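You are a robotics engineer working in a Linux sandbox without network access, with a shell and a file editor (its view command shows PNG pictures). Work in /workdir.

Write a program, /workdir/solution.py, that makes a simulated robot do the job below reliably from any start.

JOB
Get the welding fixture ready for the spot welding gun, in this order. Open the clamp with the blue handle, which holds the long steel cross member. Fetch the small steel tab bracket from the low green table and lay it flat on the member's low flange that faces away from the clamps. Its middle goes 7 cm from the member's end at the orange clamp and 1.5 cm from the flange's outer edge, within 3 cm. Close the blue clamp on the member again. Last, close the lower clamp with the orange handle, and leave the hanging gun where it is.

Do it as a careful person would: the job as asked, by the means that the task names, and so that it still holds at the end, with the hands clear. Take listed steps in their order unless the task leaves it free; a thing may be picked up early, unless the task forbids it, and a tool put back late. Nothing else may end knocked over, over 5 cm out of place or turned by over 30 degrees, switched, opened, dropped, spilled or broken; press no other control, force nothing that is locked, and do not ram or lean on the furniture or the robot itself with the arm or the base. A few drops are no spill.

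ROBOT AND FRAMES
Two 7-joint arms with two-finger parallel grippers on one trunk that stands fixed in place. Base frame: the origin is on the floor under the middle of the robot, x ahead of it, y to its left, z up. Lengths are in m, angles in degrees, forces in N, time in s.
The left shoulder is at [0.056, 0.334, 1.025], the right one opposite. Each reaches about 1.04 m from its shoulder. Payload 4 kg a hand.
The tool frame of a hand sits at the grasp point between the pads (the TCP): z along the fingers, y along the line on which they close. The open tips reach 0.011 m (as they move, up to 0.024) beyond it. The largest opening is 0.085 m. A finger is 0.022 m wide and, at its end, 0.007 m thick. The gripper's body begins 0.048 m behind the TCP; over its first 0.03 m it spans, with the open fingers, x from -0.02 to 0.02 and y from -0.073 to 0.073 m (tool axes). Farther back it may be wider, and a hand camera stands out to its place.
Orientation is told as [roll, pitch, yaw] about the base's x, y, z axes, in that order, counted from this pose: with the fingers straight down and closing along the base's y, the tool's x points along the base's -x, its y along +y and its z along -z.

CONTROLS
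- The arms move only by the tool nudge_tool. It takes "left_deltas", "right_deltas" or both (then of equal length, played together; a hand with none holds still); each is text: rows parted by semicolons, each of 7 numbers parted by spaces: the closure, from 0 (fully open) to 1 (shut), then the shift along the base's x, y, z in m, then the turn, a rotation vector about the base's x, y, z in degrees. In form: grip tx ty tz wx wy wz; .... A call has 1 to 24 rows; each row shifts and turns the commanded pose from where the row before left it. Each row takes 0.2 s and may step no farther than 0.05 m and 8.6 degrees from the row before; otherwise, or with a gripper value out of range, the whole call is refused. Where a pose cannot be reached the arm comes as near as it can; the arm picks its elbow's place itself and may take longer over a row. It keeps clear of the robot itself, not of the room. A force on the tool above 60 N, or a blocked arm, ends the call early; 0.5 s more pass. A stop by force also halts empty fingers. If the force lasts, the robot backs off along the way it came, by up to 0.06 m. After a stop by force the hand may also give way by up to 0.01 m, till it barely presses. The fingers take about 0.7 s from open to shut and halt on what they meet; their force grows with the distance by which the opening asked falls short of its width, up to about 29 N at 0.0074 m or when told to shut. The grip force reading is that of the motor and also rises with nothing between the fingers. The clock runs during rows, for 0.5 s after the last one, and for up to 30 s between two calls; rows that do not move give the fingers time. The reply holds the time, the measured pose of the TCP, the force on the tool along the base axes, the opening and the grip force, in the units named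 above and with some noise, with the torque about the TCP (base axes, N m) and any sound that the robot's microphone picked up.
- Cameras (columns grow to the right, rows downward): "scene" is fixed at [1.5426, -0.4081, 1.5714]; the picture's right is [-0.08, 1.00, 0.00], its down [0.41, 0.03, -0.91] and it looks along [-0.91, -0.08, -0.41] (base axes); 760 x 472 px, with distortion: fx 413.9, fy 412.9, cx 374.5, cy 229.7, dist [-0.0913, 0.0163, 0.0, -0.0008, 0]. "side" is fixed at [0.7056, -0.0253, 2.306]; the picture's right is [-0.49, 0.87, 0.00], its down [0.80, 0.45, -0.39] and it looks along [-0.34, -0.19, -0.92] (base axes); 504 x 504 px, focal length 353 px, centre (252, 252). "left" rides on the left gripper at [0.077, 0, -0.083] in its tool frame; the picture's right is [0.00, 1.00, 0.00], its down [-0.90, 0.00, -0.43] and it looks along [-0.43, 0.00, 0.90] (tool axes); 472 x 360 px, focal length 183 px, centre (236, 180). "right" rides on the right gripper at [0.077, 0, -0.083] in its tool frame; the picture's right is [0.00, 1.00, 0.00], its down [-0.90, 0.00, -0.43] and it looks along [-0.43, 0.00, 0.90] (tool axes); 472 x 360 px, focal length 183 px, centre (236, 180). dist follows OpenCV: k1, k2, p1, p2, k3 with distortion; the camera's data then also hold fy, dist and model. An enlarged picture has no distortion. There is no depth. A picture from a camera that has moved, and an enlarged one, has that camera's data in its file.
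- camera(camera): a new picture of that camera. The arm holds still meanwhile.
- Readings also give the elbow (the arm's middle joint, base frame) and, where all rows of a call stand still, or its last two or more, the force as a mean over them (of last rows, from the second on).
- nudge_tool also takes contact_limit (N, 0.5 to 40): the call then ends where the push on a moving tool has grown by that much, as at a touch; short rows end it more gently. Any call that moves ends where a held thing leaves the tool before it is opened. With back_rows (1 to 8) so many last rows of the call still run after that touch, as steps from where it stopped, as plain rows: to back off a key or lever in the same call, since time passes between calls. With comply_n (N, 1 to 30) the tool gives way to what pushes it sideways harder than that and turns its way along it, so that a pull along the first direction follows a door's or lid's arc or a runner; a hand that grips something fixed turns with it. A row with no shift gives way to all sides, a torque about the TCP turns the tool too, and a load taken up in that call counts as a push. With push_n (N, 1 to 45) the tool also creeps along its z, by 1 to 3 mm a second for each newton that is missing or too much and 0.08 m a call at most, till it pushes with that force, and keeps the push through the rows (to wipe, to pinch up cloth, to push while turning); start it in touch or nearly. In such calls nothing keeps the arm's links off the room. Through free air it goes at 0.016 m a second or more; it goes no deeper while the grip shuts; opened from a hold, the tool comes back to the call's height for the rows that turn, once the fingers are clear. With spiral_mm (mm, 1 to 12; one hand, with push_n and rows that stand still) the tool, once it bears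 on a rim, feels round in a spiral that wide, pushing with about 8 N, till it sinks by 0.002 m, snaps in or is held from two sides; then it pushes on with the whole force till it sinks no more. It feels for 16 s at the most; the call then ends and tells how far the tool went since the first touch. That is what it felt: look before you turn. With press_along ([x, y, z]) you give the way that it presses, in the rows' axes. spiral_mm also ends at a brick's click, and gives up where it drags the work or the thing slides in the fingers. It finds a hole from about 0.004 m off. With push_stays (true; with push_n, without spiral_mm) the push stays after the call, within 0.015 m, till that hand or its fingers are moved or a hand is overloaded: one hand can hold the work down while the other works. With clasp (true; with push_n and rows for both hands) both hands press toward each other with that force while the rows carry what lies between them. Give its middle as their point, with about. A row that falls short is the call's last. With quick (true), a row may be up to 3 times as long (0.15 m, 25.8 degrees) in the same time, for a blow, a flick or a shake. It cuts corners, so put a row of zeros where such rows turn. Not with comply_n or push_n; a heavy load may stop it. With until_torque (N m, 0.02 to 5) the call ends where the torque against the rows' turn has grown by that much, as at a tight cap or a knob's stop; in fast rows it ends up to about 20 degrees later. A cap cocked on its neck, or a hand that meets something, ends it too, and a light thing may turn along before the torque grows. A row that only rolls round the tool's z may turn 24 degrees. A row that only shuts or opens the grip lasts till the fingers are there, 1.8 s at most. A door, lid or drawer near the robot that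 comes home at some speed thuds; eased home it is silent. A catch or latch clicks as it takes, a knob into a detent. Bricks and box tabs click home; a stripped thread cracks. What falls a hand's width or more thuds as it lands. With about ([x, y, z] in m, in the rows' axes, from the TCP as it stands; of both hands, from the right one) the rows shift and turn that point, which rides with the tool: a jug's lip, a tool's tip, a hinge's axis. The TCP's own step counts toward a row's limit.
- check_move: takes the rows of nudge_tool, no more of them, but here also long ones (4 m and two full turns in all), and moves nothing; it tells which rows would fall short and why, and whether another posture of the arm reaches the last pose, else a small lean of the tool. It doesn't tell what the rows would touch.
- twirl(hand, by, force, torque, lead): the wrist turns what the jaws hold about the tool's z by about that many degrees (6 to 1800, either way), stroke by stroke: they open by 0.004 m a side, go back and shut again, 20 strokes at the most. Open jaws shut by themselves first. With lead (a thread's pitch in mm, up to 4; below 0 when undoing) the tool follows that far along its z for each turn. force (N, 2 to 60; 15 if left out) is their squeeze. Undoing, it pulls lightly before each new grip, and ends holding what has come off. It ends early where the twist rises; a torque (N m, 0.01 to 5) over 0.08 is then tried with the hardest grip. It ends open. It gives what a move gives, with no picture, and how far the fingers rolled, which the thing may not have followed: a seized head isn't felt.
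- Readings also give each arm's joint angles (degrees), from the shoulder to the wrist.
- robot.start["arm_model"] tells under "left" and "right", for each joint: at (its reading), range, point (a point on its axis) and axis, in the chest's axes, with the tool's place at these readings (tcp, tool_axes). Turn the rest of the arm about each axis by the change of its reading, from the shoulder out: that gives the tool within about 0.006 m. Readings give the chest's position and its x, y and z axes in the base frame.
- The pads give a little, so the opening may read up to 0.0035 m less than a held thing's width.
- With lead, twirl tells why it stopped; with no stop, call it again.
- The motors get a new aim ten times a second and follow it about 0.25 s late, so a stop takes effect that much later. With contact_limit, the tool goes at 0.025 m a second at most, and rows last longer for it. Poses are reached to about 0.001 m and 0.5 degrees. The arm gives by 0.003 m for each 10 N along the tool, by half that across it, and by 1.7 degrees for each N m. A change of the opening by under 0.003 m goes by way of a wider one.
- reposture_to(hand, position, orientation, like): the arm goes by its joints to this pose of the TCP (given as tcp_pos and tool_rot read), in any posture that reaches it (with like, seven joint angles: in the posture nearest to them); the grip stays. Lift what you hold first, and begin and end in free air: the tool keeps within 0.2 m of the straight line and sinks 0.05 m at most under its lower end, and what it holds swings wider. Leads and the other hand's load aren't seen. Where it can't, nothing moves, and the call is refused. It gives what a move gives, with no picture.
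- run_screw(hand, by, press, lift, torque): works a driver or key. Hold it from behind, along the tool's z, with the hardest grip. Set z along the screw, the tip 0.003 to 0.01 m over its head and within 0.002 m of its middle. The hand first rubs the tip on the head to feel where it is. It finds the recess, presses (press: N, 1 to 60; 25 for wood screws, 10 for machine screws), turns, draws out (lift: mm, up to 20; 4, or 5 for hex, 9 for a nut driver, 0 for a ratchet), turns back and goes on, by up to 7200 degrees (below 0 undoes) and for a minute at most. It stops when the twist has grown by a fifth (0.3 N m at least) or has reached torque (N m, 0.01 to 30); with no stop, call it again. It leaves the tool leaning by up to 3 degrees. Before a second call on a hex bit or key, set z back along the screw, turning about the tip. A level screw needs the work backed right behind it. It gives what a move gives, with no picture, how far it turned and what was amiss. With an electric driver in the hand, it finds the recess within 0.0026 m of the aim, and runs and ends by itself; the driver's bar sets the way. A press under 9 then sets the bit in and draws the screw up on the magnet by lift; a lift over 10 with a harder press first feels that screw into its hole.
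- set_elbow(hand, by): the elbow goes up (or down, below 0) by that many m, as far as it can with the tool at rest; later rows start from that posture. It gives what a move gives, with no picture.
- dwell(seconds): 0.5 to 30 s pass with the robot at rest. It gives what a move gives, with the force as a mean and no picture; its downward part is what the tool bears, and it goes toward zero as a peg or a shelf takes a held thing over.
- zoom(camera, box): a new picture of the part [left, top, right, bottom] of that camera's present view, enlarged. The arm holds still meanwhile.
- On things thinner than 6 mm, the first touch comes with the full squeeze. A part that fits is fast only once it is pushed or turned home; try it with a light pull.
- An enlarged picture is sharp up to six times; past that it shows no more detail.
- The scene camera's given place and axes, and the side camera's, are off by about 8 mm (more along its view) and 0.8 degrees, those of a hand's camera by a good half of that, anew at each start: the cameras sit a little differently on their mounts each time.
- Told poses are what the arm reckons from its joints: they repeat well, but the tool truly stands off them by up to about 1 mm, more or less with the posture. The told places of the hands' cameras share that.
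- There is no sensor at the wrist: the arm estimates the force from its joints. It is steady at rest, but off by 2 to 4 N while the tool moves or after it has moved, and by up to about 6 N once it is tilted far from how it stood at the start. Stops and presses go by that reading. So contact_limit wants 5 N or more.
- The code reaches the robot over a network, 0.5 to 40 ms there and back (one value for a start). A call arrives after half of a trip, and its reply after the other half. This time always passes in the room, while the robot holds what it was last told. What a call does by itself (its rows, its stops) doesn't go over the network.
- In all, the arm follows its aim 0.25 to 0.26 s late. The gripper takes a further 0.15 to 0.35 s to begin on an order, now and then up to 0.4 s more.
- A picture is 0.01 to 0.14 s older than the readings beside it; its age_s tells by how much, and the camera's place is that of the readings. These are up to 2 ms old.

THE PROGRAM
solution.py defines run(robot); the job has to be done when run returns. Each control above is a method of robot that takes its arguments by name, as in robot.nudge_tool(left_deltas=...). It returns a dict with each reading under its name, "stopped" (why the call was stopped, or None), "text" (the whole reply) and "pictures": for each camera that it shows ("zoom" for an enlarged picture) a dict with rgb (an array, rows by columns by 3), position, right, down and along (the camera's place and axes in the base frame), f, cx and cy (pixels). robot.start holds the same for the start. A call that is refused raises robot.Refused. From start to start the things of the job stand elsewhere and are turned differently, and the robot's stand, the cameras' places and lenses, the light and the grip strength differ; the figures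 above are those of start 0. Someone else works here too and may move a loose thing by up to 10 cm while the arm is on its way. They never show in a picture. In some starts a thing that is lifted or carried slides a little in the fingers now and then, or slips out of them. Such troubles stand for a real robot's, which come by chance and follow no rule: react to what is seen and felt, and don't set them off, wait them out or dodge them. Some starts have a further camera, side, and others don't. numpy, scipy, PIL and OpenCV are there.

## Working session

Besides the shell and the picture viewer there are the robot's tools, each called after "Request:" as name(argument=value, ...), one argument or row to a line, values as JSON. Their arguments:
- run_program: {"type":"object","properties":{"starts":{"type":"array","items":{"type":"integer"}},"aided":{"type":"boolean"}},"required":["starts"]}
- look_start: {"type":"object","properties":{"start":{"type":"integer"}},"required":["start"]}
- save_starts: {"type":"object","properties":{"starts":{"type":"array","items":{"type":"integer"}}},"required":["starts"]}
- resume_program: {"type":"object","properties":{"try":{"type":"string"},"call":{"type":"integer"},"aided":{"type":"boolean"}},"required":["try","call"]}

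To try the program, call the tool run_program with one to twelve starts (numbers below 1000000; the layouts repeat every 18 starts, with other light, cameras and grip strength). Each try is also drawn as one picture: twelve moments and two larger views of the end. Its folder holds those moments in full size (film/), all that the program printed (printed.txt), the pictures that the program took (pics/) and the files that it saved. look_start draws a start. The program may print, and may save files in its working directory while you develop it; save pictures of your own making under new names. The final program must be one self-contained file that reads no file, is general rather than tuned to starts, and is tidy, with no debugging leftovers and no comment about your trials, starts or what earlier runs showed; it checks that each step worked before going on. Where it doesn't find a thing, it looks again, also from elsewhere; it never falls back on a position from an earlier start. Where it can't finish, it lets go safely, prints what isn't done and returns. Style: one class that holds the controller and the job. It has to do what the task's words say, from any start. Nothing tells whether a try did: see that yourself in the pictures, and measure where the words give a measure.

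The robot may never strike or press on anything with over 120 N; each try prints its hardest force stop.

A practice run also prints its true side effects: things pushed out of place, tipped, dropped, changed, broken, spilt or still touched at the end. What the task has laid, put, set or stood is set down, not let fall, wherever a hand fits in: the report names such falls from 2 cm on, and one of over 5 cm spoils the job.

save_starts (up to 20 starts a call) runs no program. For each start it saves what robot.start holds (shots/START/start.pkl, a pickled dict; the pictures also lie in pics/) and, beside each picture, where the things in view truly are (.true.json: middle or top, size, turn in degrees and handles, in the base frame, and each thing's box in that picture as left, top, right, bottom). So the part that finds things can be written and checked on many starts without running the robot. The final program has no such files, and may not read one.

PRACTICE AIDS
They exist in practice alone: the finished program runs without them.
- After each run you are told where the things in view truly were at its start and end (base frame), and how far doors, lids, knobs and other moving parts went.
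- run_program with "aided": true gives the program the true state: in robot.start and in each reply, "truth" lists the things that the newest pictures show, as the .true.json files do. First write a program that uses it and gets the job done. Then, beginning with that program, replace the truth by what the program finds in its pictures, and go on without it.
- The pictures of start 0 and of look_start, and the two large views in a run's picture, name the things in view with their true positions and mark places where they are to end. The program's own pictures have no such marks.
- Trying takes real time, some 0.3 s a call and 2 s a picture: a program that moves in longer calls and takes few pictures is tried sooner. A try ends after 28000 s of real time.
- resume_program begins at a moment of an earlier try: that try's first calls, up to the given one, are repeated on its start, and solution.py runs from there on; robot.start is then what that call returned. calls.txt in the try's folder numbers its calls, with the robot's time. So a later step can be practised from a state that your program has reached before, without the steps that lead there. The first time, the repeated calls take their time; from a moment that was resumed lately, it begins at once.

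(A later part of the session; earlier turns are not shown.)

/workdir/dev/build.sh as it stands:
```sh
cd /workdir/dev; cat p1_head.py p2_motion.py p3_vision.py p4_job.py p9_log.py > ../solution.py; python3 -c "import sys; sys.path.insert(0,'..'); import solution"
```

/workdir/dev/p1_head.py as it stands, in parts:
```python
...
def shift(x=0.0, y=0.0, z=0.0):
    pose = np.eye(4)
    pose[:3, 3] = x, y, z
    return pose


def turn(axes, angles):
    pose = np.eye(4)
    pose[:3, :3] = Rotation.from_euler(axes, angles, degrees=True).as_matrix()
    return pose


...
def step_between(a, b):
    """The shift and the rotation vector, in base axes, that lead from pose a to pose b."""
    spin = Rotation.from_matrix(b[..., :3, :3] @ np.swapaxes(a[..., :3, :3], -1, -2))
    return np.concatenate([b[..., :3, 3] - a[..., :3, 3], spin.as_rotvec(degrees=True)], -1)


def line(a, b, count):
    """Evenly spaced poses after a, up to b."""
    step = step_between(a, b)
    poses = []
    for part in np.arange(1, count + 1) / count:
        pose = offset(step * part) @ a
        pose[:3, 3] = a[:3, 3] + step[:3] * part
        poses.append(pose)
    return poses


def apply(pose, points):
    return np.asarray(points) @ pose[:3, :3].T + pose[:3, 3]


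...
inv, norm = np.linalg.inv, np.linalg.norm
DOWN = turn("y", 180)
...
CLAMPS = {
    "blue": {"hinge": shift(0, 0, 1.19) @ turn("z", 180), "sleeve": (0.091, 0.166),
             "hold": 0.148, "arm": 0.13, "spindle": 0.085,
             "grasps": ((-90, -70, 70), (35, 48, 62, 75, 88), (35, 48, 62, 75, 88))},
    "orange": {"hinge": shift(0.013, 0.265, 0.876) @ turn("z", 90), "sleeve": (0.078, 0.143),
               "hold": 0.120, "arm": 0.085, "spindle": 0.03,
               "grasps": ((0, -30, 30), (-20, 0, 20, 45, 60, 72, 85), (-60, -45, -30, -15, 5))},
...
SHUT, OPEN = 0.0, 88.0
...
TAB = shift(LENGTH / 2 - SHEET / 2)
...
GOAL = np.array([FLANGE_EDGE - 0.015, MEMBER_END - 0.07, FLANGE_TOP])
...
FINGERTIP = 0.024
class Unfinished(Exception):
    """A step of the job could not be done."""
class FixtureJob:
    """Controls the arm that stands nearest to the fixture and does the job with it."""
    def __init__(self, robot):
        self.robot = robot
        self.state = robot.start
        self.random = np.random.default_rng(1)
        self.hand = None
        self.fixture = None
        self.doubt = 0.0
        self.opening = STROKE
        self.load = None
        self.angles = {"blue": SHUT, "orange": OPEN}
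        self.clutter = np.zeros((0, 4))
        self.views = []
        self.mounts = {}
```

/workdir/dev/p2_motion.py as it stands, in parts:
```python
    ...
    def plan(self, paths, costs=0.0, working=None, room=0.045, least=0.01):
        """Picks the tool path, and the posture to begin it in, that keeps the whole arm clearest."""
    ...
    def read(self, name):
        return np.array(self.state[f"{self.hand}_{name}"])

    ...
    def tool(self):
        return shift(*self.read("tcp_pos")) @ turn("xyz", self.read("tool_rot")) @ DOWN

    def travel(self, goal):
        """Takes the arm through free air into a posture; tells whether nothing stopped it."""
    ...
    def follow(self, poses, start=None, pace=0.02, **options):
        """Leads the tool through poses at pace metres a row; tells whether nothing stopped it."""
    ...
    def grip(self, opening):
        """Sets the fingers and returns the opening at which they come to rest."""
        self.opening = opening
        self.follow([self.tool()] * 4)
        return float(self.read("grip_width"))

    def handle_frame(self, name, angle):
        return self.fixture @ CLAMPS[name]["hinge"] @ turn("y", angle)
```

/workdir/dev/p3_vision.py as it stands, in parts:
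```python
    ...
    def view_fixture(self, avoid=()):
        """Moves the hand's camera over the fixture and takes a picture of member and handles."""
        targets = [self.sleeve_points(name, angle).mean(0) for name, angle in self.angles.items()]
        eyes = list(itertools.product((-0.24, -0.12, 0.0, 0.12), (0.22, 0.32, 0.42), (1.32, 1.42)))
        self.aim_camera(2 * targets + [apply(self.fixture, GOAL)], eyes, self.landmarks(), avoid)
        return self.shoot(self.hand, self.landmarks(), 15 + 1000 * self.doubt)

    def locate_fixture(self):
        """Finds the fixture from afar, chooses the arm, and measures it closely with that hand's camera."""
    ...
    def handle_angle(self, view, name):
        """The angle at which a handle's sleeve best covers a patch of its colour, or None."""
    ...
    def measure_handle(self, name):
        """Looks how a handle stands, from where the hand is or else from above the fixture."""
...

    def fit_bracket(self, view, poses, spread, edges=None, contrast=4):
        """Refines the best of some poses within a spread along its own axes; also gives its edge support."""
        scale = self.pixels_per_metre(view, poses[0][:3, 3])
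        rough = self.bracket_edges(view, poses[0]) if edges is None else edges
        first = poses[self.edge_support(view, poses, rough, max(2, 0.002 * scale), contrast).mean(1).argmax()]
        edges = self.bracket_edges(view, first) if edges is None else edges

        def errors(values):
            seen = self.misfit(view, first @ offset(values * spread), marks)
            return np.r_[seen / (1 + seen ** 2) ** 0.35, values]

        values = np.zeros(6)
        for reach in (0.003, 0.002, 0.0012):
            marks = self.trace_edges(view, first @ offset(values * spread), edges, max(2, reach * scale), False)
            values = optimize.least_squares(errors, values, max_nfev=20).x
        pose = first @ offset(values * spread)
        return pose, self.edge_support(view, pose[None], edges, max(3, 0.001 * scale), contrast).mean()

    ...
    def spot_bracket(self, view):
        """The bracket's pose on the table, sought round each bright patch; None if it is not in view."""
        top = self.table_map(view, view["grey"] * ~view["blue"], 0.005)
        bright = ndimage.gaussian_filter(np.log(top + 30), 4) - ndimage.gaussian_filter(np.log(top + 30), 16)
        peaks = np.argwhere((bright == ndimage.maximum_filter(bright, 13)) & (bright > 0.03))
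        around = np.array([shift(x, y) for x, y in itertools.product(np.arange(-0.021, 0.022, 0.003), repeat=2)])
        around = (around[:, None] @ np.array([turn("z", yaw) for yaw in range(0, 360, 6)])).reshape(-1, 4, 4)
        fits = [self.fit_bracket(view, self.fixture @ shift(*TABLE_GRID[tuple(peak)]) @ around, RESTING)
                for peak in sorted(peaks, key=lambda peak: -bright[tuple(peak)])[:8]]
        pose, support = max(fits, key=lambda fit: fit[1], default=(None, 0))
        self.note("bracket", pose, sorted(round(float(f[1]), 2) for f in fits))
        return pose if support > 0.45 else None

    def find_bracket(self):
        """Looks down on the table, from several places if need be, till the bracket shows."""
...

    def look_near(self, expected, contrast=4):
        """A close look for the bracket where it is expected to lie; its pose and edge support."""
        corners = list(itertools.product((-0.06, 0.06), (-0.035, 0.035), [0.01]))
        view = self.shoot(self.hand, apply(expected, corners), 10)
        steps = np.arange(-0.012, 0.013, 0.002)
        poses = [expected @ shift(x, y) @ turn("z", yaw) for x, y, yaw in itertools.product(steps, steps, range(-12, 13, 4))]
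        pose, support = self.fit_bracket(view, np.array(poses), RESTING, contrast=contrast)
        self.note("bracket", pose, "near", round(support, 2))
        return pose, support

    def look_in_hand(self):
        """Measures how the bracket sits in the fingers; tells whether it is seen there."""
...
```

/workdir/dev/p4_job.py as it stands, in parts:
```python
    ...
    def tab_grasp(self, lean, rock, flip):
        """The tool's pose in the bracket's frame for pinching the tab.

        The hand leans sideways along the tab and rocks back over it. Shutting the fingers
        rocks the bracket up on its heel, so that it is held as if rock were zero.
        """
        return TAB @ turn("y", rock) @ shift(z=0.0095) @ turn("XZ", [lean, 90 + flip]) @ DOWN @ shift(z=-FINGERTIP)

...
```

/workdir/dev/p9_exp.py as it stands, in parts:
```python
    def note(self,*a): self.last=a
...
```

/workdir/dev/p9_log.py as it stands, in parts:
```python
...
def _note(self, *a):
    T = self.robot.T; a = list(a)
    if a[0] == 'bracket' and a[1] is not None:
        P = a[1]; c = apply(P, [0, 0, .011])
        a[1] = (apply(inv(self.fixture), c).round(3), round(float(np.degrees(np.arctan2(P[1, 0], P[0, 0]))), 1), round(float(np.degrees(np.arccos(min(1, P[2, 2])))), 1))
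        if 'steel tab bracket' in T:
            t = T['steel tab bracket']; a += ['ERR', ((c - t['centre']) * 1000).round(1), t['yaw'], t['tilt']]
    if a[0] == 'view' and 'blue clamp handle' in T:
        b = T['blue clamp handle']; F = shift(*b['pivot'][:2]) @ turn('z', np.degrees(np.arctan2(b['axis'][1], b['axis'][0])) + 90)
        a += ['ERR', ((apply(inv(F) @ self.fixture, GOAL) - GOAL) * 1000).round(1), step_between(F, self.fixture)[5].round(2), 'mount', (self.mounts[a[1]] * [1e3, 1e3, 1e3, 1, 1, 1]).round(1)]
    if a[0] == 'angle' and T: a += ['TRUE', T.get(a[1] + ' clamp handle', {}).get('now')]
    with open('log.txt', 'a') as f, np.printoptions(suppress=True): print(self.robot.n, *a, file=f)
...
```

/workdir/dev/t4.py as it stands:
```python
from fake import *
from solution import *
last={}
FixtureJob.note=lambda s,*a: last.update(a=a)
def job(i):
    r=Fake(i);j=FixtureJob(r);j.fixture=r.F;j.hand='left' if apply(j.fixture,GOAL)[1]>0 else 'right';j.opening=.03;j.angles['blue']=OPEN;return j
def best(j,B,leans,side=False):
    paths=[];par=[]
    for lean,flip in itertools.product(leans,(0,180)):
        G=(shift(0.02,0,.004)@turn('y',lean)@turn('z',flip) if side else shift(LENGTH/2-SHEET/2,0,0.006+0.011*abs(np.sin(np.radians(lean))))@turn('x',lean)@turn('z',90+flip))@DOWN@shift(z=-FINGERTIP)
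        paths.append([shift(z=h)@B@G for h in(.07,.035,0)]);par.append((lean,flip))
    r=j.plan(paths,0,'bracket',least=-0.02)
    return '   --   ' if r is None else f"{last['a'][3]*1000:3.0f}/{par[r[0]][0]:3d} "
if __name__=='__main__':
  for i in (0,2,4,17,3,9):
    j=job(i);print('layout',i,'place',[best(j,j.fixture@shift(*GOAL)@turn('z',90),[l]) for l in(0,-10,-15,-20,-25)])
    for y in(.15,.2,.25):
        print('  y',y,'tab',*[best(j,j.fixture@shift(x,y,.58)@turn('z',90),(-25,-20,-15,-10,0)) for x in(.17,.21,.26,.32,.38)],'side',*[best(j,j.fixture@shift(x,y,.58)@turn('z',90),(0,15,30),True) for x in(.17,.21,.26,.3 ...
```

```bash
cd /workdir/dev; grep -h "w 0.02[5-8]" ../runs/00[5-9]*/log.txt | awk '{for(i=1;i<=NF;i++) if($i=="w") print int($(i+2))}' | sort -n | uniq -c | tr '\n' ' '; cat > t8.py <<'E'
from t4 import *
import multiprocessing as mp
def f(i):
    j=job(i); j.opening=0.022; res=[]
    for yaw in (90,-90):
      for flip in (0,180):
        out=[]
        for lean in (0,10,15,20,25,35,45,55):
            lean=-lean*np.sign(yaw)
            j.load=inv(j.tab_grasp(lean,0,flip))
            spot=shift(*GOAL)@turn('z',yaw)
            path=[j.fixture@shift(0,b,h)@spot@inv(j.load) for b,h in [(0.14, 0.06), (0.09, 0.06), (0.045, 0.06), (0, 0.06), (0, 0.03), (0, 0)]]
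            r=j.plan([path],0,'bracket')
            out.append(f"{lean:3d}:"+('   --   ' if r is None else f"{last['a'][3]*1000:3.0f},{last['a'][5]:.2f}"))
        res.append(f"{i:2d} yaw {yaw:3d} flip {flip:3d} "+' '.join(out))
    return '\n'.join(res)
with mp.Pool(6) as p: print(*p.map(f,(0,2,4,17,3,9)),sep='\n')
E
nproc; time OMP_NUM_THREADS=1 python3 t8.py
```

```text
      4 21       3 22      16 26       6 27      14 28      11 29      24 41       6 42 2
 0 yaw  90 flip   0   0:   --    -10:   --    -15: 27,0.30 -20: 22,0.35 -25: 17,0.35 -35: 11,0.35 -45:   --    -55:   --   
 0 yaw  90 flip 180   0:   --    -10:   --    -15: 32,0.30 -20: 27,0.35 -25: 21,0.35 -35: 11,0.35 -45:   --    -55:   --   
 0 yaw -90 flip   0   0:   --     10:   --     15:   --     20: 17,0.27  25:   --     35:   --     45:   --     55:   --   
 0 yaw -90 flip 180   0:   --     10:   --     15:   --     20: 21,0.26  25: 17,0.35  35: 11,0.35  45:   --     55:   --   
 2 yaw  90 flip   0   0:   --    -10: 33,0.31 -15: 27,0.35 -20: 22,0.35 -25: 17,0.35 -35: 11,0.35 -45:   --    -55:   --   
 2 yaw  90 flip 180   0:   --    -10: 38,0.22 -15: 32,0.33 -20: 27,0.35 -25: 21,0.35 -35: 11,0.35 -45:   --    -55:   --   
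 2 yaw -90 flip   0   0:   --     10: 33,0.16  15: 31,0.34  20: 17,0.35  25:   --     35:   --     45:   --     55:   --   
 2 yaw -90 flip 180   0:   --     10: 33,0.15  15: 27,0.35  20: 21,0.35  25: 17,0.35  35: 11,0.35  45:   --     55:   --   
 4 yaw  90 flip   0   0:   --    -10:   --    -15: 27,0.32 -20: 22,0.35 -25: 17,0.35 -35: 11,0.35 -45:   --    -55:   --   
 4 yaw  90 flip 180   0:   --    -10:   --    -15: 32,0.32 -20: 27,0.15 -25: 21,0.26 -35: 11,0.35 -45:   --    -55:   --   
 4 yaw -90 flip   0   0:   --     10:   --     15: 31,0.18  20: 17,0.35  25:   --     35:   --     45:   --     55:   --   
 4 yaw -90 flip 180   0:   --     10:   --     15: 27,0.19  20: 21,0.35  25: 17,0.35  35: 11,0.35  45:   --     55:   --   
17 yaw  90 flip   0   0:   --    -10: 33,0.28 -15: 27,0.35 -20: 22,0.35 -25: 17,0.35 -35: 11,0.35 -45:   --    -55:   --   
17 yaw  90 flip 180   0:   --    -10: 38,0.25 -15: 32,0.35 -20: 27,0.35 -25: 21,0.35 -35: 11,0.35 -45:   --    -55:   --   
17 yaw -90 flip   0   0:   --     10: 33,0.31  15: 31,0.35  20: 17,0.30  25:   --     35:   --     45:   --     55:   --   
17 yaw -90 flip 180   0:   --     10: 33,0.35  15: 27,0.35  20: 21,0.35  25: 17,0.35  35: 11,0.35  45:   --     55:   --   
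 3 yaw  90 flip   0   0:   --    -10: 33,0.24 -15: 27,0.35 -20: 22,0.35 -25: 17,0.35 -35: 11,0.35 -45:   --    -55:   --   
 3 yaw  90 flip 180   0:   --    -10: 38,0.21 -15: 32,0.33 -20: 27,0.35 -25: 21,0.35 -35: 11,0.35 -45:   --    -55:   --   
 3 yaw -90 flip   0   0:   --     10:   --     15:   --     20: 17,0.24  25:   --     35:   --     45:   --     55:   --   
 3 yaw -90 flip 180   0:   --     10:   --     15:   --     20: 21,0.24  25: 17,0.35  35: 11,0.35  45:   --     55:   --   
 9 yaw  90 flip   0   0: 42,0.14 -10: 33,0.35 -15: 27,0.35 -20: 22,0.35 -25: 17,0.35 -35: 11,0.35 -45:   --    -55:   --   
 9 yaw  90 flip 180   0: 45,0.15 -10: 38,0.35 -15: 32,0.35 -20: 27,0.35 -25: 21,0.35 -35: 11,0.35 -45:   --    -55:   --   
 9 yaw -90 flip   0   0:   --     10: 33,0.33  15: 31,0.35  20: 17,0.35  25:   --     35:   --     45:   --     55:   --   
 9 yaw -90 flip 180   0:   --     10: 33,0.32  15: 27,0.35  20: 21,0.35  25: 17,0.35  35: 11,0.35  45:   --     55:   --   
real	0m50.175s
user	1m30.329s
sys	0m6.640s
```

```bash
cd /workdir/dev; cat > p4_job.py <<'E'
    # ---- Working the clamps ----

    def swing_handle(self, name, target, beyond):
        """Takes a handle between the pads and leads it along its arc.

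        The arm gives under the toggle's force, so it aims beyond the target by some degrees.
        """
        def hold(angle, azimuth, when_shut, when_open, flip):
            lean = np.interp(angle, (SHUT, OPEN), (when_shut, when_open))
            return (self.handle_frame(name, angle) @ shift(z=clamp["hold"])
                    @ turn("ZY", [azimuth, lean]) @ DOWN @ turn("z", flip))

        clamp = CLAMPS[name]
        grasps = list(itertools.product(*clamp["grasps"], (0, 180)))
        paths = []
        for grasp in grasps:
            arc = [hold(angle, *grasp) for angle in np.linspace(self.angles[name], target, 11)]
            paths.append([arc[0] @ shift(z=-back) for back in (0.075, 0.04)] + arc
                         + [arc[-1] @ shift(z=-back) for back in (0.04, 0.075)])
        self.grip(0.06)
        chosen = self.plan(paths, [0.7 * (g[0] % 90 != 0) + abs(g[1] - g[2]) / 100 for g in grasps], name)
        if chosen is None or not self.travel(chosen[1]):
            return
        path, grasp = paths[chosen[0]], grasps[chosen[0]]
        self.note("swing", name, grasp)
        if (self.follow(path[2:3], contact_limit=15) and 0.015 < self.grip(0) < 0.035
                and self.follow(path[3:4], start=path[2], pace=0.003)
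                and self.follow(path[4:-3], start=path[3], pace=0.01)):
            self.follow([path[-3], hold(target + beyond, *grasp)], start=path[-4], pace=0.002,
                        contact_limit=clamp["push"])
            self.angles[name] = target
        self.grip(0.06)
        self.follow([self.tool() @ shift(z=-0.075)])

    def clamp_at(self, name, target):
        return abs(self.angles[name] - target) <= (2.5 if target == SHUT else 8)

    def set_clamp(self, name, target):
        """Works a clamp till its handle is seen at the target."""
        for attempt in range(5):
            self.swing_handle(name, target, -6 - 3 * attempt if target == SHUT else attempt)
            self.measure_handle(name)
            if self.clamp_at(name, target):
                return
        raise Unfinished(f"the {name} handle stays at {self.angles[name]:.0f} degrees")

    # ---- Moving the bracket ----

    def tab_grasp(self, lean, flip, rock=0):
        """The tool's pose in the bracket's frame for pinching the tab.

        The hand leans sideways along the tab and rocks back over it. Shutting the fingers
        rocks the bracket up on its heel, so that it is held as if rock were zero.
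        """
        return (TAB @ turn("y", rock) @ shift(z=0.0095) @ turn("XZ", [lean, 90 + flip])
                @ DOWN @ shift(z=-FINGERTIP))

    def over(self, spot, load, beyond, height):
        """The tool's pose that holds its load above a spot, and beyond it along the member."""
        return shift(*self.fixture[:3, :3] @ (0, beyond, height)) @ spot @ inv(load)

    def plan_laying(self, spots, load):
        stages = [(0.14, 0.06), (0.09, 0.06), (0.045, 0.06), (0, 0.06), (0, 0.03), (0, 0)]
        return self.plan([[self.over(spot, load, *stage) for stage in stages] for spot in spots], 0, "bracket")

    def pick_bracket(self, pose, holds):
        """Pinches the bracket's tab in one of the holds and lifts it; tells whether it is in the hand."""
        grasps = [(*hold, rock) for hold in holds for rock in range(0, 26, 5)]
        paths = [[pose @ self.tab_grasp(*grasp) @ shift(z=-back) for back in (0.06, 0.03, 0)] for grasp in grasps]
        self.grip(0.022)
        chosen = self.plan(paths, [rock / 20 + abs(lean + 15) / 40 for lean, _, rock in grasps], "bracket")
        if chosen is None or not self.travel(chosen[1]):
            return False
        lean, flip, rock = grasps[chosen[0]]
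        self.note("pick", lean, flip, rock)
        pose = self.look_near(pose)
        if pose is None:
            return False
        grasp = pose @ self.tab_grasp(lean, flip, rock)
        self.follow([grasp @ shift(z=-0.03)])
        self.follow([grasp], pace=0.003, contact_limit=8)
        if norm(step_between(self.tool(), grasp)[:3]) < 0.005 and 0.0008 < self.grip(0) < 0.006:
            self.load, self.source = inv(self.tab_grasp(lean, flip)), pose
        else:
            self.grip(0.022)
        self.follow([grasp @ shift(z=-0.06)], pace=0.01)
        return self.holding()

    def holding(self):
        """Tells whether the tab is still between the fingers."""
        if self.load is not None and self.grip(0) < 0.0008:
            self.load = None
        return self.load is not None

    def lay_bracket(self, spots):
        """Carries the bracket to one of the spots and sets it down by feel; that spot, or None if it is lost."""
        for _ in range(4):
            chosen = self.plan_laying(spots, self.load)
            arrived = chosen is not None and self.travel(chosen[1])
            if not self.holding():
                return None
            if arrived:
                break
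        else:
            raise Unfinished("the arm cannot carry the bracket to its place")
        spot = spots[chosen[0]]
        self.look_in_hand()
        self.follow([self.over(spot, self.load, 0, height) for height in (0.06, 0.04)], pace=0.015)
        if not self.holding():
            return None
        self.look_in_hand()
        if self.follow([self.over(spot, self.load, 0, height) for height in (0.04, 0.008)], pace=0.004, contact_limit=6):
            self.follow([self.over(spot, self.load, 0, -0.008)], pace=0.001, contact_limit=6)
        self.grip(0.022)
        self.load = None
        self.follow([shift(z=0.06) @ self.tool()], pace=0.01)
        return spot

    def move_bracket(self):
        """Fetches the bracket and lays it on the flange, till it is seen in its place."""
        spots = [self.fixture @ shift(*GOAL) @ turn("z", yaw) for yaw in (90, -90)]
        holds = [hold for hold in itertools.product((-25, -20, -15, 20), (0, 180))
                 if self.plan_laying(spots, inv(self.tab_grasp(*hold))) is not None]
        for _ in range(6):
            if self.pick_bracket(self.find_bracket(), holds):
                spot = self.lay_bracket(spots)
                if spot is not None and self.look_near(spot) is not None:
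                    return
        raise Unfinished("the bracket does not get to its place")

    def work(self):
        try:
            self.locate_fixture()
            self.set_clamp("blue", OPEN)
            self.move_bracket()
            self.set_clamp("blue", SHUT)
            self.set_clamp("orange", SHUT)
            view = self.view_fixture()
            for name in CLAMPS:
                self.handle_angle(view, name)
            self.travel(np.radians(self.robot.start[self.hand + "_joint angles"]))
        except Unfinished as error:
            print("Not done:", error)


def run(robot):
    FixtureJob(robot).work()


E
python3 - <<'E'
s=open('p1_head.py').read()
s=s.replace('"hold": 0.148, ','"hold": 0.148, "push": 40, ').replace('"hold": 0.120, ','"hold": 0.120, "push": 12, ')
a=s.index('def line(');b=s.index('def apply(');s=s[:a]+s[b:]
s=s.replace("        self.load = None\n","        self.load = None\n        self.source = None\n")
open('p1_head.py','w').write(s)
s=open('p3_vision.py').read()
s=s.replace('''    def look_near(self, expected, contrast=4):
        """A close look for the bracket where it is expected to lie; its pose and edge support."""''','''    def look_near(self, expected):
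        """A close look for the bracket where it is expected to lie; its pose, or None."""''')
s=s.replace("RESTING, contrast=contrast)","RESTING)")
s=s.replace('''"near", round(support, 2))
        return pose, support''','''"near", round(support, 2))
        return pose if support > 0.45 else None''')
s=s.replace("edges=None, contrast=4):","edges=None):").replace("scale), contrast)","scale), 4)")
open('p3_vision.py','w').write(s)
s=open('p9_log.py').read()
s=s.replace("a += ['ERR', ((c - t['centre']) * 1000).round(1), t['yaw'], t['tilt']]","a += ['ERR', ((c - t['centre']) * 1000).round(1), t['yaw'], t['tilt'], 'AT', apply(inv(self.fixture), t['centre']).round(3)]")
s=s.replace("    if a[0] == 'view'","    elif a[0] == 'bracket' and 'steel tab bracket' in T:\n        t = T['steel tab bracket']; a += [t['yaw'], t['tilt'], 'AT', apply(inv(self.fixture), t['centre']).round(3)]\n    if a[0] == 'view'")
open('p9_log.py','w').write(s)
E
sh build.sh; cat > /workdir/dev/lg.sh <<'E'
#!/bin/sh
# short log of runs
for d in "$@"; do echo "== $d"; grep -E "bracket|pick|swing|angle|left the|sound|heard|thud|stops so|Refus|MARK" $d/log.txt | sed -E 's/array//g; s/ +/ /g' | cut -c1-${W:-170}; done
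E
chmod +x lg.sh
```

```text
(no output)
```

Request:
run_program(
  starts=[0,1,2,5,6,7],
  aided=true,
)

```text
start 0: the program crashed; ended at 109 s after 48 calls; force stops 0; side effects: none; picture: runs/010_start0/film.png
truly, at the start (base frame, m): blue clamp handle middle [0.451, -0.75, 1.278], turned to -0.0 degrees (shut 0.0, open 88.0); steel tab bracket middle [0.664, -0.513, 0.591], turned 90.0 degrees; weld spot on the fixture's member top [0.638, -0.622, 1.068], turned 90.0 degrees; orange clamp handle middle [0.463, -0.407, 0.88], turned to 88.0 degrees (shut 0.0, open 88.0); rack roller middle [0.625, 0.573, 0.882], turned to 0.0 degrees (shut 0.0, open 360.0); rack roller middle [0.625, 0.67, 0.903], turned to 0.0 degrees (shut 0.0, open 360.0); rack roller middle [0.625, 0.475, 0.861], turned to -2.0 degrees (shut 0.0, open 360.0); blue clamp arm middle [0.539, -0.75, 1.185], turned to -0.2 degrees (shut -3.0, open 91.0); orange clamp arm middle [0.463, -0.488, 0.936], turned to 88.0 degrees (shut -3.0, open 91.0); rack roller middle [0.625, 0.768, 0.924], turned to 0.0 degrees (shut 0.0, open 360.0); steel cross member middle [0.58, -0.71, 1.084], turned 90.0 degrees; rack roller middle [0.625, 0.377, 0.841], turned to -1.9 degrees (shut 0.0, open 360.0)
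truly, at the end (base frame, m): blue clamp handle middle [0.362, -0.75, 1.195], turned to 87.8 degrees (shut 0.0, open 88.0); steel tab bracket middle [0.637, -0.622, 1.078], turned 87.0 degrees; weld spot on the fixture's member top [0.638, -0.622, 1.068], turned 90.0 degrees; orange clamp handle middle [0.463, -0.407, 0.88], turned to 88.0 degrees (shut 0.0, open 88.0); blue clamp arm middle [0.458, -0.75, 1.279], turned to 87.6 degrees (shut -3.0, open 91.0); steel cross member middle [0.58, -0.71, 1.084], turned 90.0 degrees; rack roller middle [0.625, 0.573, 0.882], turned to 0.0 degrees (shut 0.0, open 360.0); rack roller middle [0.625, 0.67, 0.903], turned to 0.0 degrees (shut 0.0, open 360.0); rack roller middle [0.625, 0.475, 0.861], turned to -2.0 degrees (shut 0.0, open 360.0); orange clamp arm middle [0.463, -0.488, 0.936], turned to 88.0 degrees (shut -3.0, open 91.0); rack roller middle [0.625, 0.768, 0.924], turned to 0.0 degrees (shut 0.0, open 360.0); rack roller middle [0.625, 0.377, 0.841], turned to -1.9 degrees (shut 0.0, open 360.0)
truly, parts that move: blue clamp handle turns from 0 (shut) to 88 (open) degrees: -0 at the start, -0 to 87.8 on the way, 87.8 at the end; orange clamp handle turns from 0 (shut) to 88 (open) degrees: 88 at the start, 88 to 88 on the way, 88 at the end; rack roller turns from 0 (shut) to 360 (open) degrees: 0 at the start, 0 to 0 on the way, 0 at the end; rack roller turns from 0 (shut) to 360 (open) degrees: 0 at the start, 0 to 0 on the way, 0 at the end; rack roller turns from 0 (shut) to 360 (open) degrees: -2 at the start, -2 to -2 on the way, -2 at the end; blue clamp arm turns from -3 (shut) to 91 (open) degrees: -0.2 at the start, -0.2 to 87.6 on the way, 87.6 at the end; orange clamp arm turns from -3 (shut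) to 91 (open) degrees: 88 at the start, 88 to 88 on the way, 88 at the end; rack roller turns from 0 (shut) to 360 (open) degrees: 0 at the start, 0 to 0 on the way, 0 at the end
Traceback (most recent call last):
  File "solution.py", line 970, in run
    _run(_Spy(robot))
    ~~~~^^^^^^^^^^^^^
  File "solution.py", line 937, in run
    FixtureJob(robot).work()
    ~~~~~~~~~~~~~~~~~~~~~~^^
  File "solution.py", line 926, in work
    self.set_clamp("blue", SHUT)
    ~~~~~~~~~~~~~~^^^^^^^^^^^^^^
  File "solution.py", line 831, in set_clamp
    self.swing_handle(name, target, -6 - 3 * attempt if target == SHUT else attempt)
    ~~~~~~~~~~~~~~~~~^^^^^^^^^^^^^^^^^^^^^^^^^^^^^^^^^^^^^^^^^^^^^^^^^^^^^^^^^^^^^^^
  File "solution.py", line 812, in swing_handle
    if chosen is None or not self.travel(chosen[1]):
                             ~~~~~~~~~~~^^^^^^^^^^^
  File "solution.py", line 357, in travel
    self.state = self.robot.reposture_to(hand=self.hand, position=places[-1].tolist(),
                 ~~~~~~~~~~~~~~~~~~~~~~~^^^^^^^^^^^^^^^^^^^^^^^^^^^^^^^^^^^^^^^^^^^^^^
  File "solution.py", line 949, in f
    o = getattr(s.r, k)(**a)
Refused: it found no way there; nothing moved

start 1: the program crashed; ended at 95 s after 41 calls; force stops 0; side effects: bracket is still touched; bracket doesn't lie flat; picture: runs/010_start1/film.png
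truly, at the start (base frame, m): blue clamp handle middle [0.451, -0.65, 1.278], turned to -0.0 degrees (shut 0.0, open 88.0); steel tab bracket middle [0.787, -0.459, 0.591], turned 90.0 degrees; weld spot on the fixture's member top [0.638, -0.522, 1.068], turned 90.0 degrees; orange clamp handle middle [0.463, -0.307, 0.88], turned to 88.0 degrees (shut 0.0, open 88.0); rack roller middle [0.625, 0.584, 0.43], turned to 0.0 degrees (shut 0.0, open 360.0); rack roller middle [0.625, 0.485, 0.421], turned to 0.0 degrees (shut 0.0, open 360.0); rack roller middle [0.625, 0.684, 0.439], turned to 0.0 degrees (shut 0.0, open 360.0); blue clamp arm middle [0.539, -0.65, 1.185], turned to -0.2 degrees (shut -3.0, open 91.0); rack roller middle [0.625, 0.385, 0.412], turned to 0.0 degrees (shut 0.0, open 360.0); steel cross member middle [0.58, -0.61, 1.084], turned 90.0 degrees; rack roller middle [0.625, 0.783, 0.447], turned to 0.0 degrees (shut 0.0, open 360.0); orange clamp arm middle [0.463, -0.388, 0.936], turned to 88.0 degrees (shut -3.0, open 91.0); rack roller middle [0.625, 0.285, 0.404], turned to 0.0 degrees (shut 0.0, open 360.0)
truly, at the end (base frame, m): blue clamp handle middle [0.362, -0.65, 1.194], turned to 88.0 degrees (shut 0.0, open 88.0); steel tab bracket middle [0.986, -0.443, 0.943], turned 169.0 degrees; weld spot on the fixture's member top [0.638, -0.522, 1.068], turned 90.0 degrees; orange clamp handle middle [0.463, -0.307, 0.88], turned to 88.0 degrees (shut 0.0, open 88.0); rack roller middle [0.625, 0.584, 0.43], turned to 0.0 degrees (shut 0.0, open 360.0); rack roller middle [0.625, 0.485, 0.421], turned to 0.0 degrees (shut 0.0, open 360.0); rack roller middle [0.625, 0.684, 0.439], turned to 0.0 degrees (shut 0.0, open 360.0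); rack roller middle [0.625, 0.385, 0.412], turned to 0.0 degrees (shut 0.0, open 360.0); spot welding gun middle [1.14, -0.756, 1.083], turned to 35.0 degrees (shut -180.0, open 180.0); rack roller middle [0.625, 0.783, 0.447], turned to 0.0 degrees (shut 0.0, open 360.0); small blue bin middle [0.708, -0.603, 0.612], turned 128.0 degrees; hex nut middle [0.723, -0.594, 0.59], turned 107.0 degrees; hex nut middle [0.747, -0.624, 0.59], turned 90.0 degrees; hex nut middle [0.7, -0.564, 0.59], turned 124.0 degrees; marker pen middle [0.786, -0.667, 0.59], turned 68.0 degrees; steel cross member middle [0.58, -0.61, 1.084], turned 90.0 degrees
truly, parts that move: blue clamp handle turns from 0 (shut) to 88 (open) degrees: -0 at the start, -0 to 88 on the way, 88 at the end; orange clamp handle turns from 0 (shut) to 88 (open) degrees: 88 at the start, 88 to 88 on the way, 88 at the end; rack roller turns from 0 (shut) to 360 (open) degrees: 0 at the start, 0 to 0 on the way, 0 at the end; rack roller turns from 0 (shut) to 360 (open) degrees: 0 at the start, 0 to 0 on the way, 0 at the end; rack roller turns from 0 (shut) to 360 (open) degrees: 0 at the start, 0 to 0 on the way, 0 at the end; blue clamp arm turns from -3 (shut) to 91 (open) degrees: -0.2 at the start, -0.2 to 88 on the way, 88 at the end; rack roller turns from 0 (shut) to 360 (open) degrees: 0 at the start, 0 to 0 on the way, 0 at the end; rack roller turns from 0 (shut) to 360 (open) degrees: 0 at the start, 0 to 0 on the way, 0 at the end
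Traceback (most recent call last):
  File "solution.py", line 970, in run
    _run(_Spy(robot))
    ~~~~^^^^^^^^^^^^^
  File "solution.py", line 937, in run
    FixtureJob(robot).work()
    ~~~~~~~~~~~~~~~~~~~~~~^^
  File "solution.py", line 925, in work
    self.move_bracket()
    ~~~~~~~~~~~~~~~~~^^
  File "solution.py", line 916, in move_bracket
    spot = self.lay_bracket(spots)
  File "solution.py", line 889, in lay_bracket
    arrived = chosen is not None and self.travel(chosen[1])
                                     ~~~~~~~~~~~^^^^^^^^^^^
  File "solution.py", line 357, in travel
    self.state = self.robot.reposture_to(hand=self.hand, position=places[-1].tolist(),
                 ~~~~~~~~~~~~~~~~~~~~~~~^^^^^^^^^^^^^^^^^^^^^^^^^^^^^^^^^^^^^^^^^^^^^^
  File "solution.py", line 949, in f
    o = getattr(s.r, k)(**a)
Refused: it found no way there; nothing moved

start 2: the program ran to its end; ended at 182 s after 75 calls; force stops 0; side effects: none; picture: runs/010_start2/film.png
truly, at the start (base frame, m): blue clamp handle middle [0.451, -0.65, 1.278], turned to -0.0 degrees (shut 0.0, open 88.0); steel tab bracket middle [0.826, -0.454, 0.591], turned 90.0 degrees; weld spot on the fixture's member top [0.638, -0.522, 1.068], turned 90.0 degrees; orange clamp handle middle [0.463, -0.307, 0.88], turned to 88.0 degrees (shut 0.0, open 88.0); rack roller middle [0.625, 0.584, 0.43], turned to 0.0 degrees (shut 0.0, open 360.0); rack roller middle [0.625, 0.485, 0.421], turned to 0.0 degrees (shut 0.0, open 360.0); rack roller middle [0.625, 0.684, 0.439], turned to 0.0 degrees (shut 0.0, open 360.0); blue clamp arm middle [0.539, -0.65, 1.185], turned to -0.2 degrees (shut -3.0, open 91.0); rack roller middle [0.625, 0.385, 0.412], turned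 to 0.0 degrees (shut 0.0, open 360.0); steel cross member middle [0.58, -0.61, 1.084], turned 90.0 degrees; rack roller middle [0.625, 0.783, 0.447], turned to 0.0 degrees (shut 0.0, open 360.0); orange clamp arm middle [0.463, -0.388, 0.936], turned to 88.0 degrees (shut -3.0, open 91.0); rack roller middle [0.625, 0.285, 0.404], turned to 0.0 degrees (shut 0.0, open 360.0)
truly, at the end (base frame, m): blue clamp handle middle [0.451, -0.65, 1.278], turned to -0.0 degrees (shut 0.0, open 88.0); steel tab bracket middle [0.639, -0.523, 1.078], turned 88.0 degrees; weld spot on the fixture's member top [0.638, -0.522, 1.068], turned 90.0 degrees; orange clamp handle middle [0.463, -0.386, 0.954], turned to -0.0 degrees (shut 0.0, open 88.0); rack roller middle [0.625, 0.584, 0.43], turned to 0.0 degrees (shut 0.0, open 360.0); rack roller middle [0.625, 0.485, 0.421], turned to 0.0 degrees (shut 0.0, open 360.0); rack roller middle [0.625, 0.684, 0.439], turned to 0.0 degrees (shut 0.0, open 360.0); blue clamp arm middle [0.539, -0.65, 1.185], turned to -0.2 degrees (shut -3.0, open 91.0); rack roller middle [0.625, 0.385, 0.412], turned to 0.0 degrees (shut 0.0, open 360.0); steel cross member middle [0.58, -0.61, 1.084], turned 90.0 degrees; rack roller middle [0.625, 0.783, 0.447], turned to 0.0 degrees (shut 0.0, open 360.0); orange clamp arm middle [0.463, -0.445, 0.875], turned to -0.6 degrees (shut -3.0, open 91.0); rack roller middle [0.625, 0.285, 0.404], turned to 0.0 degrees (shut 0.0, open 360.0)
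truly, parts that move: blue clamp handle turns from 0 (shut) to 88 (open) degrees: -0 at the start, -0 to 88 on the way, -0 at the end; orange clamp handle turns from 0 (shut) to 88 (open) degrees: 88 at the start, -0 to 88 on the way, -0 at the end; rack roller turns from 0 (shut) to 360 (open) degrees: 0 at the start, 0 to 0 on the way, 0 at the end; rack roller turns from 0 (shut) to 360 (open) degrees: 0 at the start, 0 to 0 on the way, 0 at the end; rack roller turns from 0 (shut) to 360 (open) degrees: 0 at the start, 0 to 0 on the way, 0 at the end; blue clamp arm turns from -3 (shut) to 91 (open) degrees: -0.2 at the start, -0.2 to 88 on the way, -0.2 at the end; rack roller turns from 0 (shut) to 360 (open) degrees: 0 at the start, 0 to 0 on the way, 0 at the end; rack roller turns from 0 (shut) to 360 (open) degrees: 0 at the start, 0 to 0 on the way, 0 at the end

start 5: the program crashed; ended at 170 s after 71 calls; force stops 0; side effects: none; picture: runs/010_start5/film.png
truly, at the start (base frame, m): blue clamp handle middle [0.451, -0.75, 1.278], turned to -0.0 degrees (shut 0.0, open 88.0); steel tab bracket middle [0.654, -0.505, 0.591], turned 90.0 degrees; weld spot on the fixture's member top [0.638, -0.622, 1.068], turned 90.0 degrees; orange clamp handle middle [0.463, -0.407, 0.88], turned to 88.0 degrees (shut 0.0, open 88.0); rack roller middle [0.625, 0.573, 0.882], turned to 0.0 degrees (shut 0.0, open 360.0); rack roller middle [0.625, 0.67, 0.903], turned to 0.0 degrees (shut 0.0, open 360.0); rack roller middle [0.625, 0.475, 0.861], turned to -2.0 degrees (shut 0.0, open 360.0); blue clamp arm middle [0.539, -0.75, 1.185], turned to -0.2 degrees (shut -3.0, open 91.0); orange clamp arm middle [0.463, -0.488, 0.936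], turned to 88.0 degrees (shut -3.0, open 91.0); rack roller middle [0.625, 0.768, 0.924], turned to 0.0 degrees (shut 0.0, open 360.0); steel cross member middle [0.58, -0.71, 1.084], turned 90.0 degrees; rack roller middle [0.625, 0.377, 0.841], turned to -1.9 degrees (shut 0.0, open 360.0)
truly, at the end (base frame, m): blue clamp handle middle [0.451, -0.75, 1.278], turned to -0.0 degrees (shut 0.0, open 88.0); steel tab bracket middle [0.641, -0.622, 1.078], turned 88.0 degrees; weld spot on the fixture's member top [0.638, -0.622, 1.068], turned 90.0 degrees; orange clamp handle middle [0.463, -0.486, 0.954], turned to 0.0 degrees (shut 0.0, open 88.0); rack roller middle [0.625, 0.573, 0.882], turned to 0.0 degrees (shut 0.0, open 360.0); rack roller middle [0.625, 0.67, 0.903], turned to 0.0 degrees (shut 0.0, open 360.0); rack roller middle [0.625, 0.475, 0.861], turned to -2.0 degrees (shut 0.0, open 360.0); rack roller middle [0.625, 0.768, 0.924], turned to 0.0 degrees (shut 0.0, open 360.0); rack roller middle [0.625, 0.377, 0.841], turned to -1.9 degrees (shut 0.0, open 360.0); blue clamp arm middle [0.539, -0.75, 1.185], turned to -0.2 degrees (shut -3.0, open 91.0)
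truly, parts that move: blue clamp handle turns from 0 (shut) to 88 (open) degrees: -0 at the start, -0 to 88 on the way, -0 at the end; orange clamp handle turns from 0 (shut) to 88 (open) degrees: 88 at the start, -0 to 88 on the way, 0 at the end; rack roller turns from 0 (shut) to 360 (open) degrees: 0 at the start, 0 to 0 on the way, 0 at the end; rack roller turns from 0 (shut) to 360 (open) degrees: 0 at the start, 0 to 0 on the way, 0 at the end; rack roller turns from 0 (shut) to 360 (open) degrees: -2 at the start, -2 to -2 on the way, -2 at the end; blue clamp arm turns from -3 (shut) to 91 (open) degrees: -0.2 at the start, -0.2 to 88 on the way, -0.2 at the end; orange clamp arm turns from -3 (shut) to 91 (open) degrees: 88 at the start, -0.6 to 88 on the way, -0.6 at the end; rack roller turns from 0 (shut) to 360 (open) degrees: 0 at the start, 0 to 0 on the way, 0 at the end
Traceback (most recent call last):
  File "solution.py", line 970, in run
    _run(_Spy(robot))
    ~~~~^^^^^^^^^^^^^
  File "solution.py", line 937, in run
    FixtureJob(robot).work()
    ~~~~~~~~~~~~~~~~~~~~~~^^
  File "solution.py", line 931, in work
    self.travel(np.radians(self.robot.start[self.hand + "_joint angles"]))
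    ~~~~~~~~~~~^^^^^^^^^^^^^^^^^^^^^^^^^^^^^^^^^^^^^^^^^^^^^^^^^^^^^^^^^^^
  File "solution.py", line 357, in travel
    self.state = self.robot.reposture_to(hand=self.hand, position=places[-1].tolist(),
                 ~~~~~~~~~~~~~~~~~~~~~~~^^^^^^^^^^^^^^^^^^^^^^^^^^^^^^^^^^^^^^^^^^^^^^
  File "solution.py", line 949, in f
    o = getattr(s.r, k)(**a)
Refused: it found no way there; nothing moved

start 6: the program ran to its end; ended at 189 s after 75 calls; force stops 0; side effects: none; picture: runs/010_start6/film.png
truly, at the start (base frame, m): blue clamp handle middle [0.451, -0.65, 1.278], turned to -0.0 degrees (shut 0.0, open 88.0); steel tab bracket middle [0.664, -0.439, 0.591], turned 90.0 degrees; weld spot on the fixture's member top [0.638, -0.522, 1.068], turned 90.0 degrees; orange clamp handle middle [0.463, -0.307, 0.88], turned to 88.0 degrees (shut 0.0, open 88.0); rack roller middle [0.625, 0.584, 0.43], turned to 0.0 degrees (shut 0.0, open 360.0); rack roller middle [0.625, 0.485, 0.421], turned to 0.0 degrees (shut 0.0, open 360.0); rack roller middle [0.625, 0.684, 0.439], turned to 0.0 degrees (shut 0.0, open 360.0); blue clamp arm middle [0.539, -0.65, 1.185], turned to -0.2 degrees (shut -3.0, open 91.0); rack roller middle [0.625, 0.385, 0.412], turned to 0.0 degrees (shut 0.0, open 360.0); steel cross member middle [0.58, -0.61, 1.084], turned 90.0 degrees; rack roller middle [0.625, 0.783, 0.447], turned to 0.0 degrees (shut 0.0, open 360.0); orange clamp arm middle [0.463, -0.388, 0.936], turned to 88.0 degrees (shut -3.0, open 91.0); rack roller middle [0.625, 0.285, 0.404], turned to 0.0 degrees (shut 0.0, open 360.0)
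truly, at the end (base frame, m): blue clamp handle middle [0.451, -0.65, 1.278], turned to -0.0 degrees (shut 0.0, open 88.0); steel tab bracket middle [0.638, -0.521, 1.078], turned 88.0 degrees; weld spot on the fixture's member top [0.638, -0.522, 1.068], turned 90.0 degrees; orange clamp handle middle [0.463, -0.386, 0.954], turned to -0.0 degrees (shut 0.0, open 88.0); rack roller middle [0.625, 0.584, 0.43], turned to 0.0 degrees (shut 0.0, open 360.0); rack roller middle [0.625, 0.485, 0.421], turned to 0.0 degrees (shut 0.0, open 360.0); rack roller middle [0.625, 0.684, 0.439], turned to 0.0 degrees (shut 0.0, open 360.0); blue clamp arm middle [0.539, -0.65, 1.185], turned to -0.2 degrees (shut -3.0, open 91.0); rack roller middle [0.625, 0.385, 0.412], turned to 0.0 degrees (shut 0.0, open 360.0); steel cross member middle [0.58, -0.61, 1.084], turned 90.0 degrees; rack roller middle [0.625, 0.783, 0.447], turned to 0.0 degrees (shut 0.0, open 360.0); orange clamp arm middle [0.463, -0.445, 0.875], turned to -0.6 degrees (shut -3.0, open 91.0); rack roller middle [0.625, 0.285, 0.404], turned to 0.0 degrees (shut 0.0, open 360.0)
truly, parts that move: blue clamp handle turns from 0 (shut) to 88 (open) degrees: -0 at the start, -0 to 88 on the way, -0 at the end; orange clamp handle turns from 0 (shut) to 88 (open) degrees: 88 at the start, -0 to 88 on the way, -0 at the end; rack roller turns from 0 (shut) to 360 (open) degrees: 0 at the start, 0 to 0 on the way, 0 at the end; rack roller turns from 0 (shut) to 360 (open) degrees: 0 at the start, 0 to 0 on the way, 0 at the end; rack roller turns from 0 (shut) to 360 (open) degrees: 0 at the start, 0 to 0 on the way, 0 at the end; blue clamp arm turns from -3 (shut) to 91 (open) degrees: -0.2 at the start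, -0.2 to 88 on the way, -0.2 at the end; rack roller turns from 0 (shut) to 360 (open) degrees: 0 at the start, 0 to 0 on the way, 0 at the end; rack roller turns from 0 (shut) to 360 (open) degrees: 0 at the start, 0 to 0 on the way, 0 at the end

start 7: the program ran to its end; ended at 216 s after 84 calls; force stops 0; side effects: none; picture: runs/010_start7/film.png
truly, at the start (base frame, m): blue clamp handle middle [0.637, 0.142, 1.278], turned to -0.0 degrees (shut 0.0, open 88.0); steel tab bracket middle [0.642, 0.477, 0.591], turned 135.0 degrees; weld spot on the fixture's member top [0.679, 0.365, 1.068], turned 135.0 degrees; orange clamp handle middle [0.403, 0.393, 0.88], turned to 88.0 degrees (shut 0.0, open 88.0); orange clamp arm middle [0.46, 0.336, 0.936], turned to 88.0 degrees (shut -3.0, open 91.0); steel cross member middle [0.7, 0.262, 1.084], turned 135.0 degrees; blue clamp arm middle [0.699, 0.204, 1.185], turned to -0.2 degrees (shut -3.0, open 91.0)
truly, at the end (base frame, m): blue clamp handle middle [0.637, 0.142, 1.278], turned to -0.0 degrees (shut 0.0, open 88.0); steel tab bracket middle [0.681, 0.366, 1.078], turned 133.0 degrees; weld spot on the fixture's member top [0.679, 0.365, 1.068], turned 135.0 degrees; orange clamp handle middle [0.459, 0.337, 0.954], turned to 0.0 degrees (shut 0.0, open 88.0); orange clamp arm middle [0.501, 0.295, 0.875], turned to -0.6 degrees (shut -3.0, open 91.0); steel cross member middle [0.7, 0.262, 1.084], turned 135.0 degrees; blue clamp arm middle [0.699, 0.204, 1.185], turned to -0.2 degrees (shut -3.0, open 91.0)
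truly, parts that move: blue clamp handle turns from 0 (shut) to 88 (open) degrees: -0 at the start, -0 to 87.3 on the way, -0 at the end; orange clamp handle turns from 0 (shut) to 88 (open) degrees: 88 at the start, -0 to 88 on the way, 0 at the end; orange clamp arm turns from -3 (shut) to 91 (open) degrees: 88 at the start, -0.6 to 88 on the way, -0.6 at the end; blue clamp arm turns from -3 (shut) to 91 (open) degrees: -0.2 at the start, -0.2 to 86.9 on the way, -0.2 at the end; rack roller turns from 0 (shut) to 360 (open) degrees: -1.7 at the start, -1.7 to -1.7 on the way, -1.7 at the end
```

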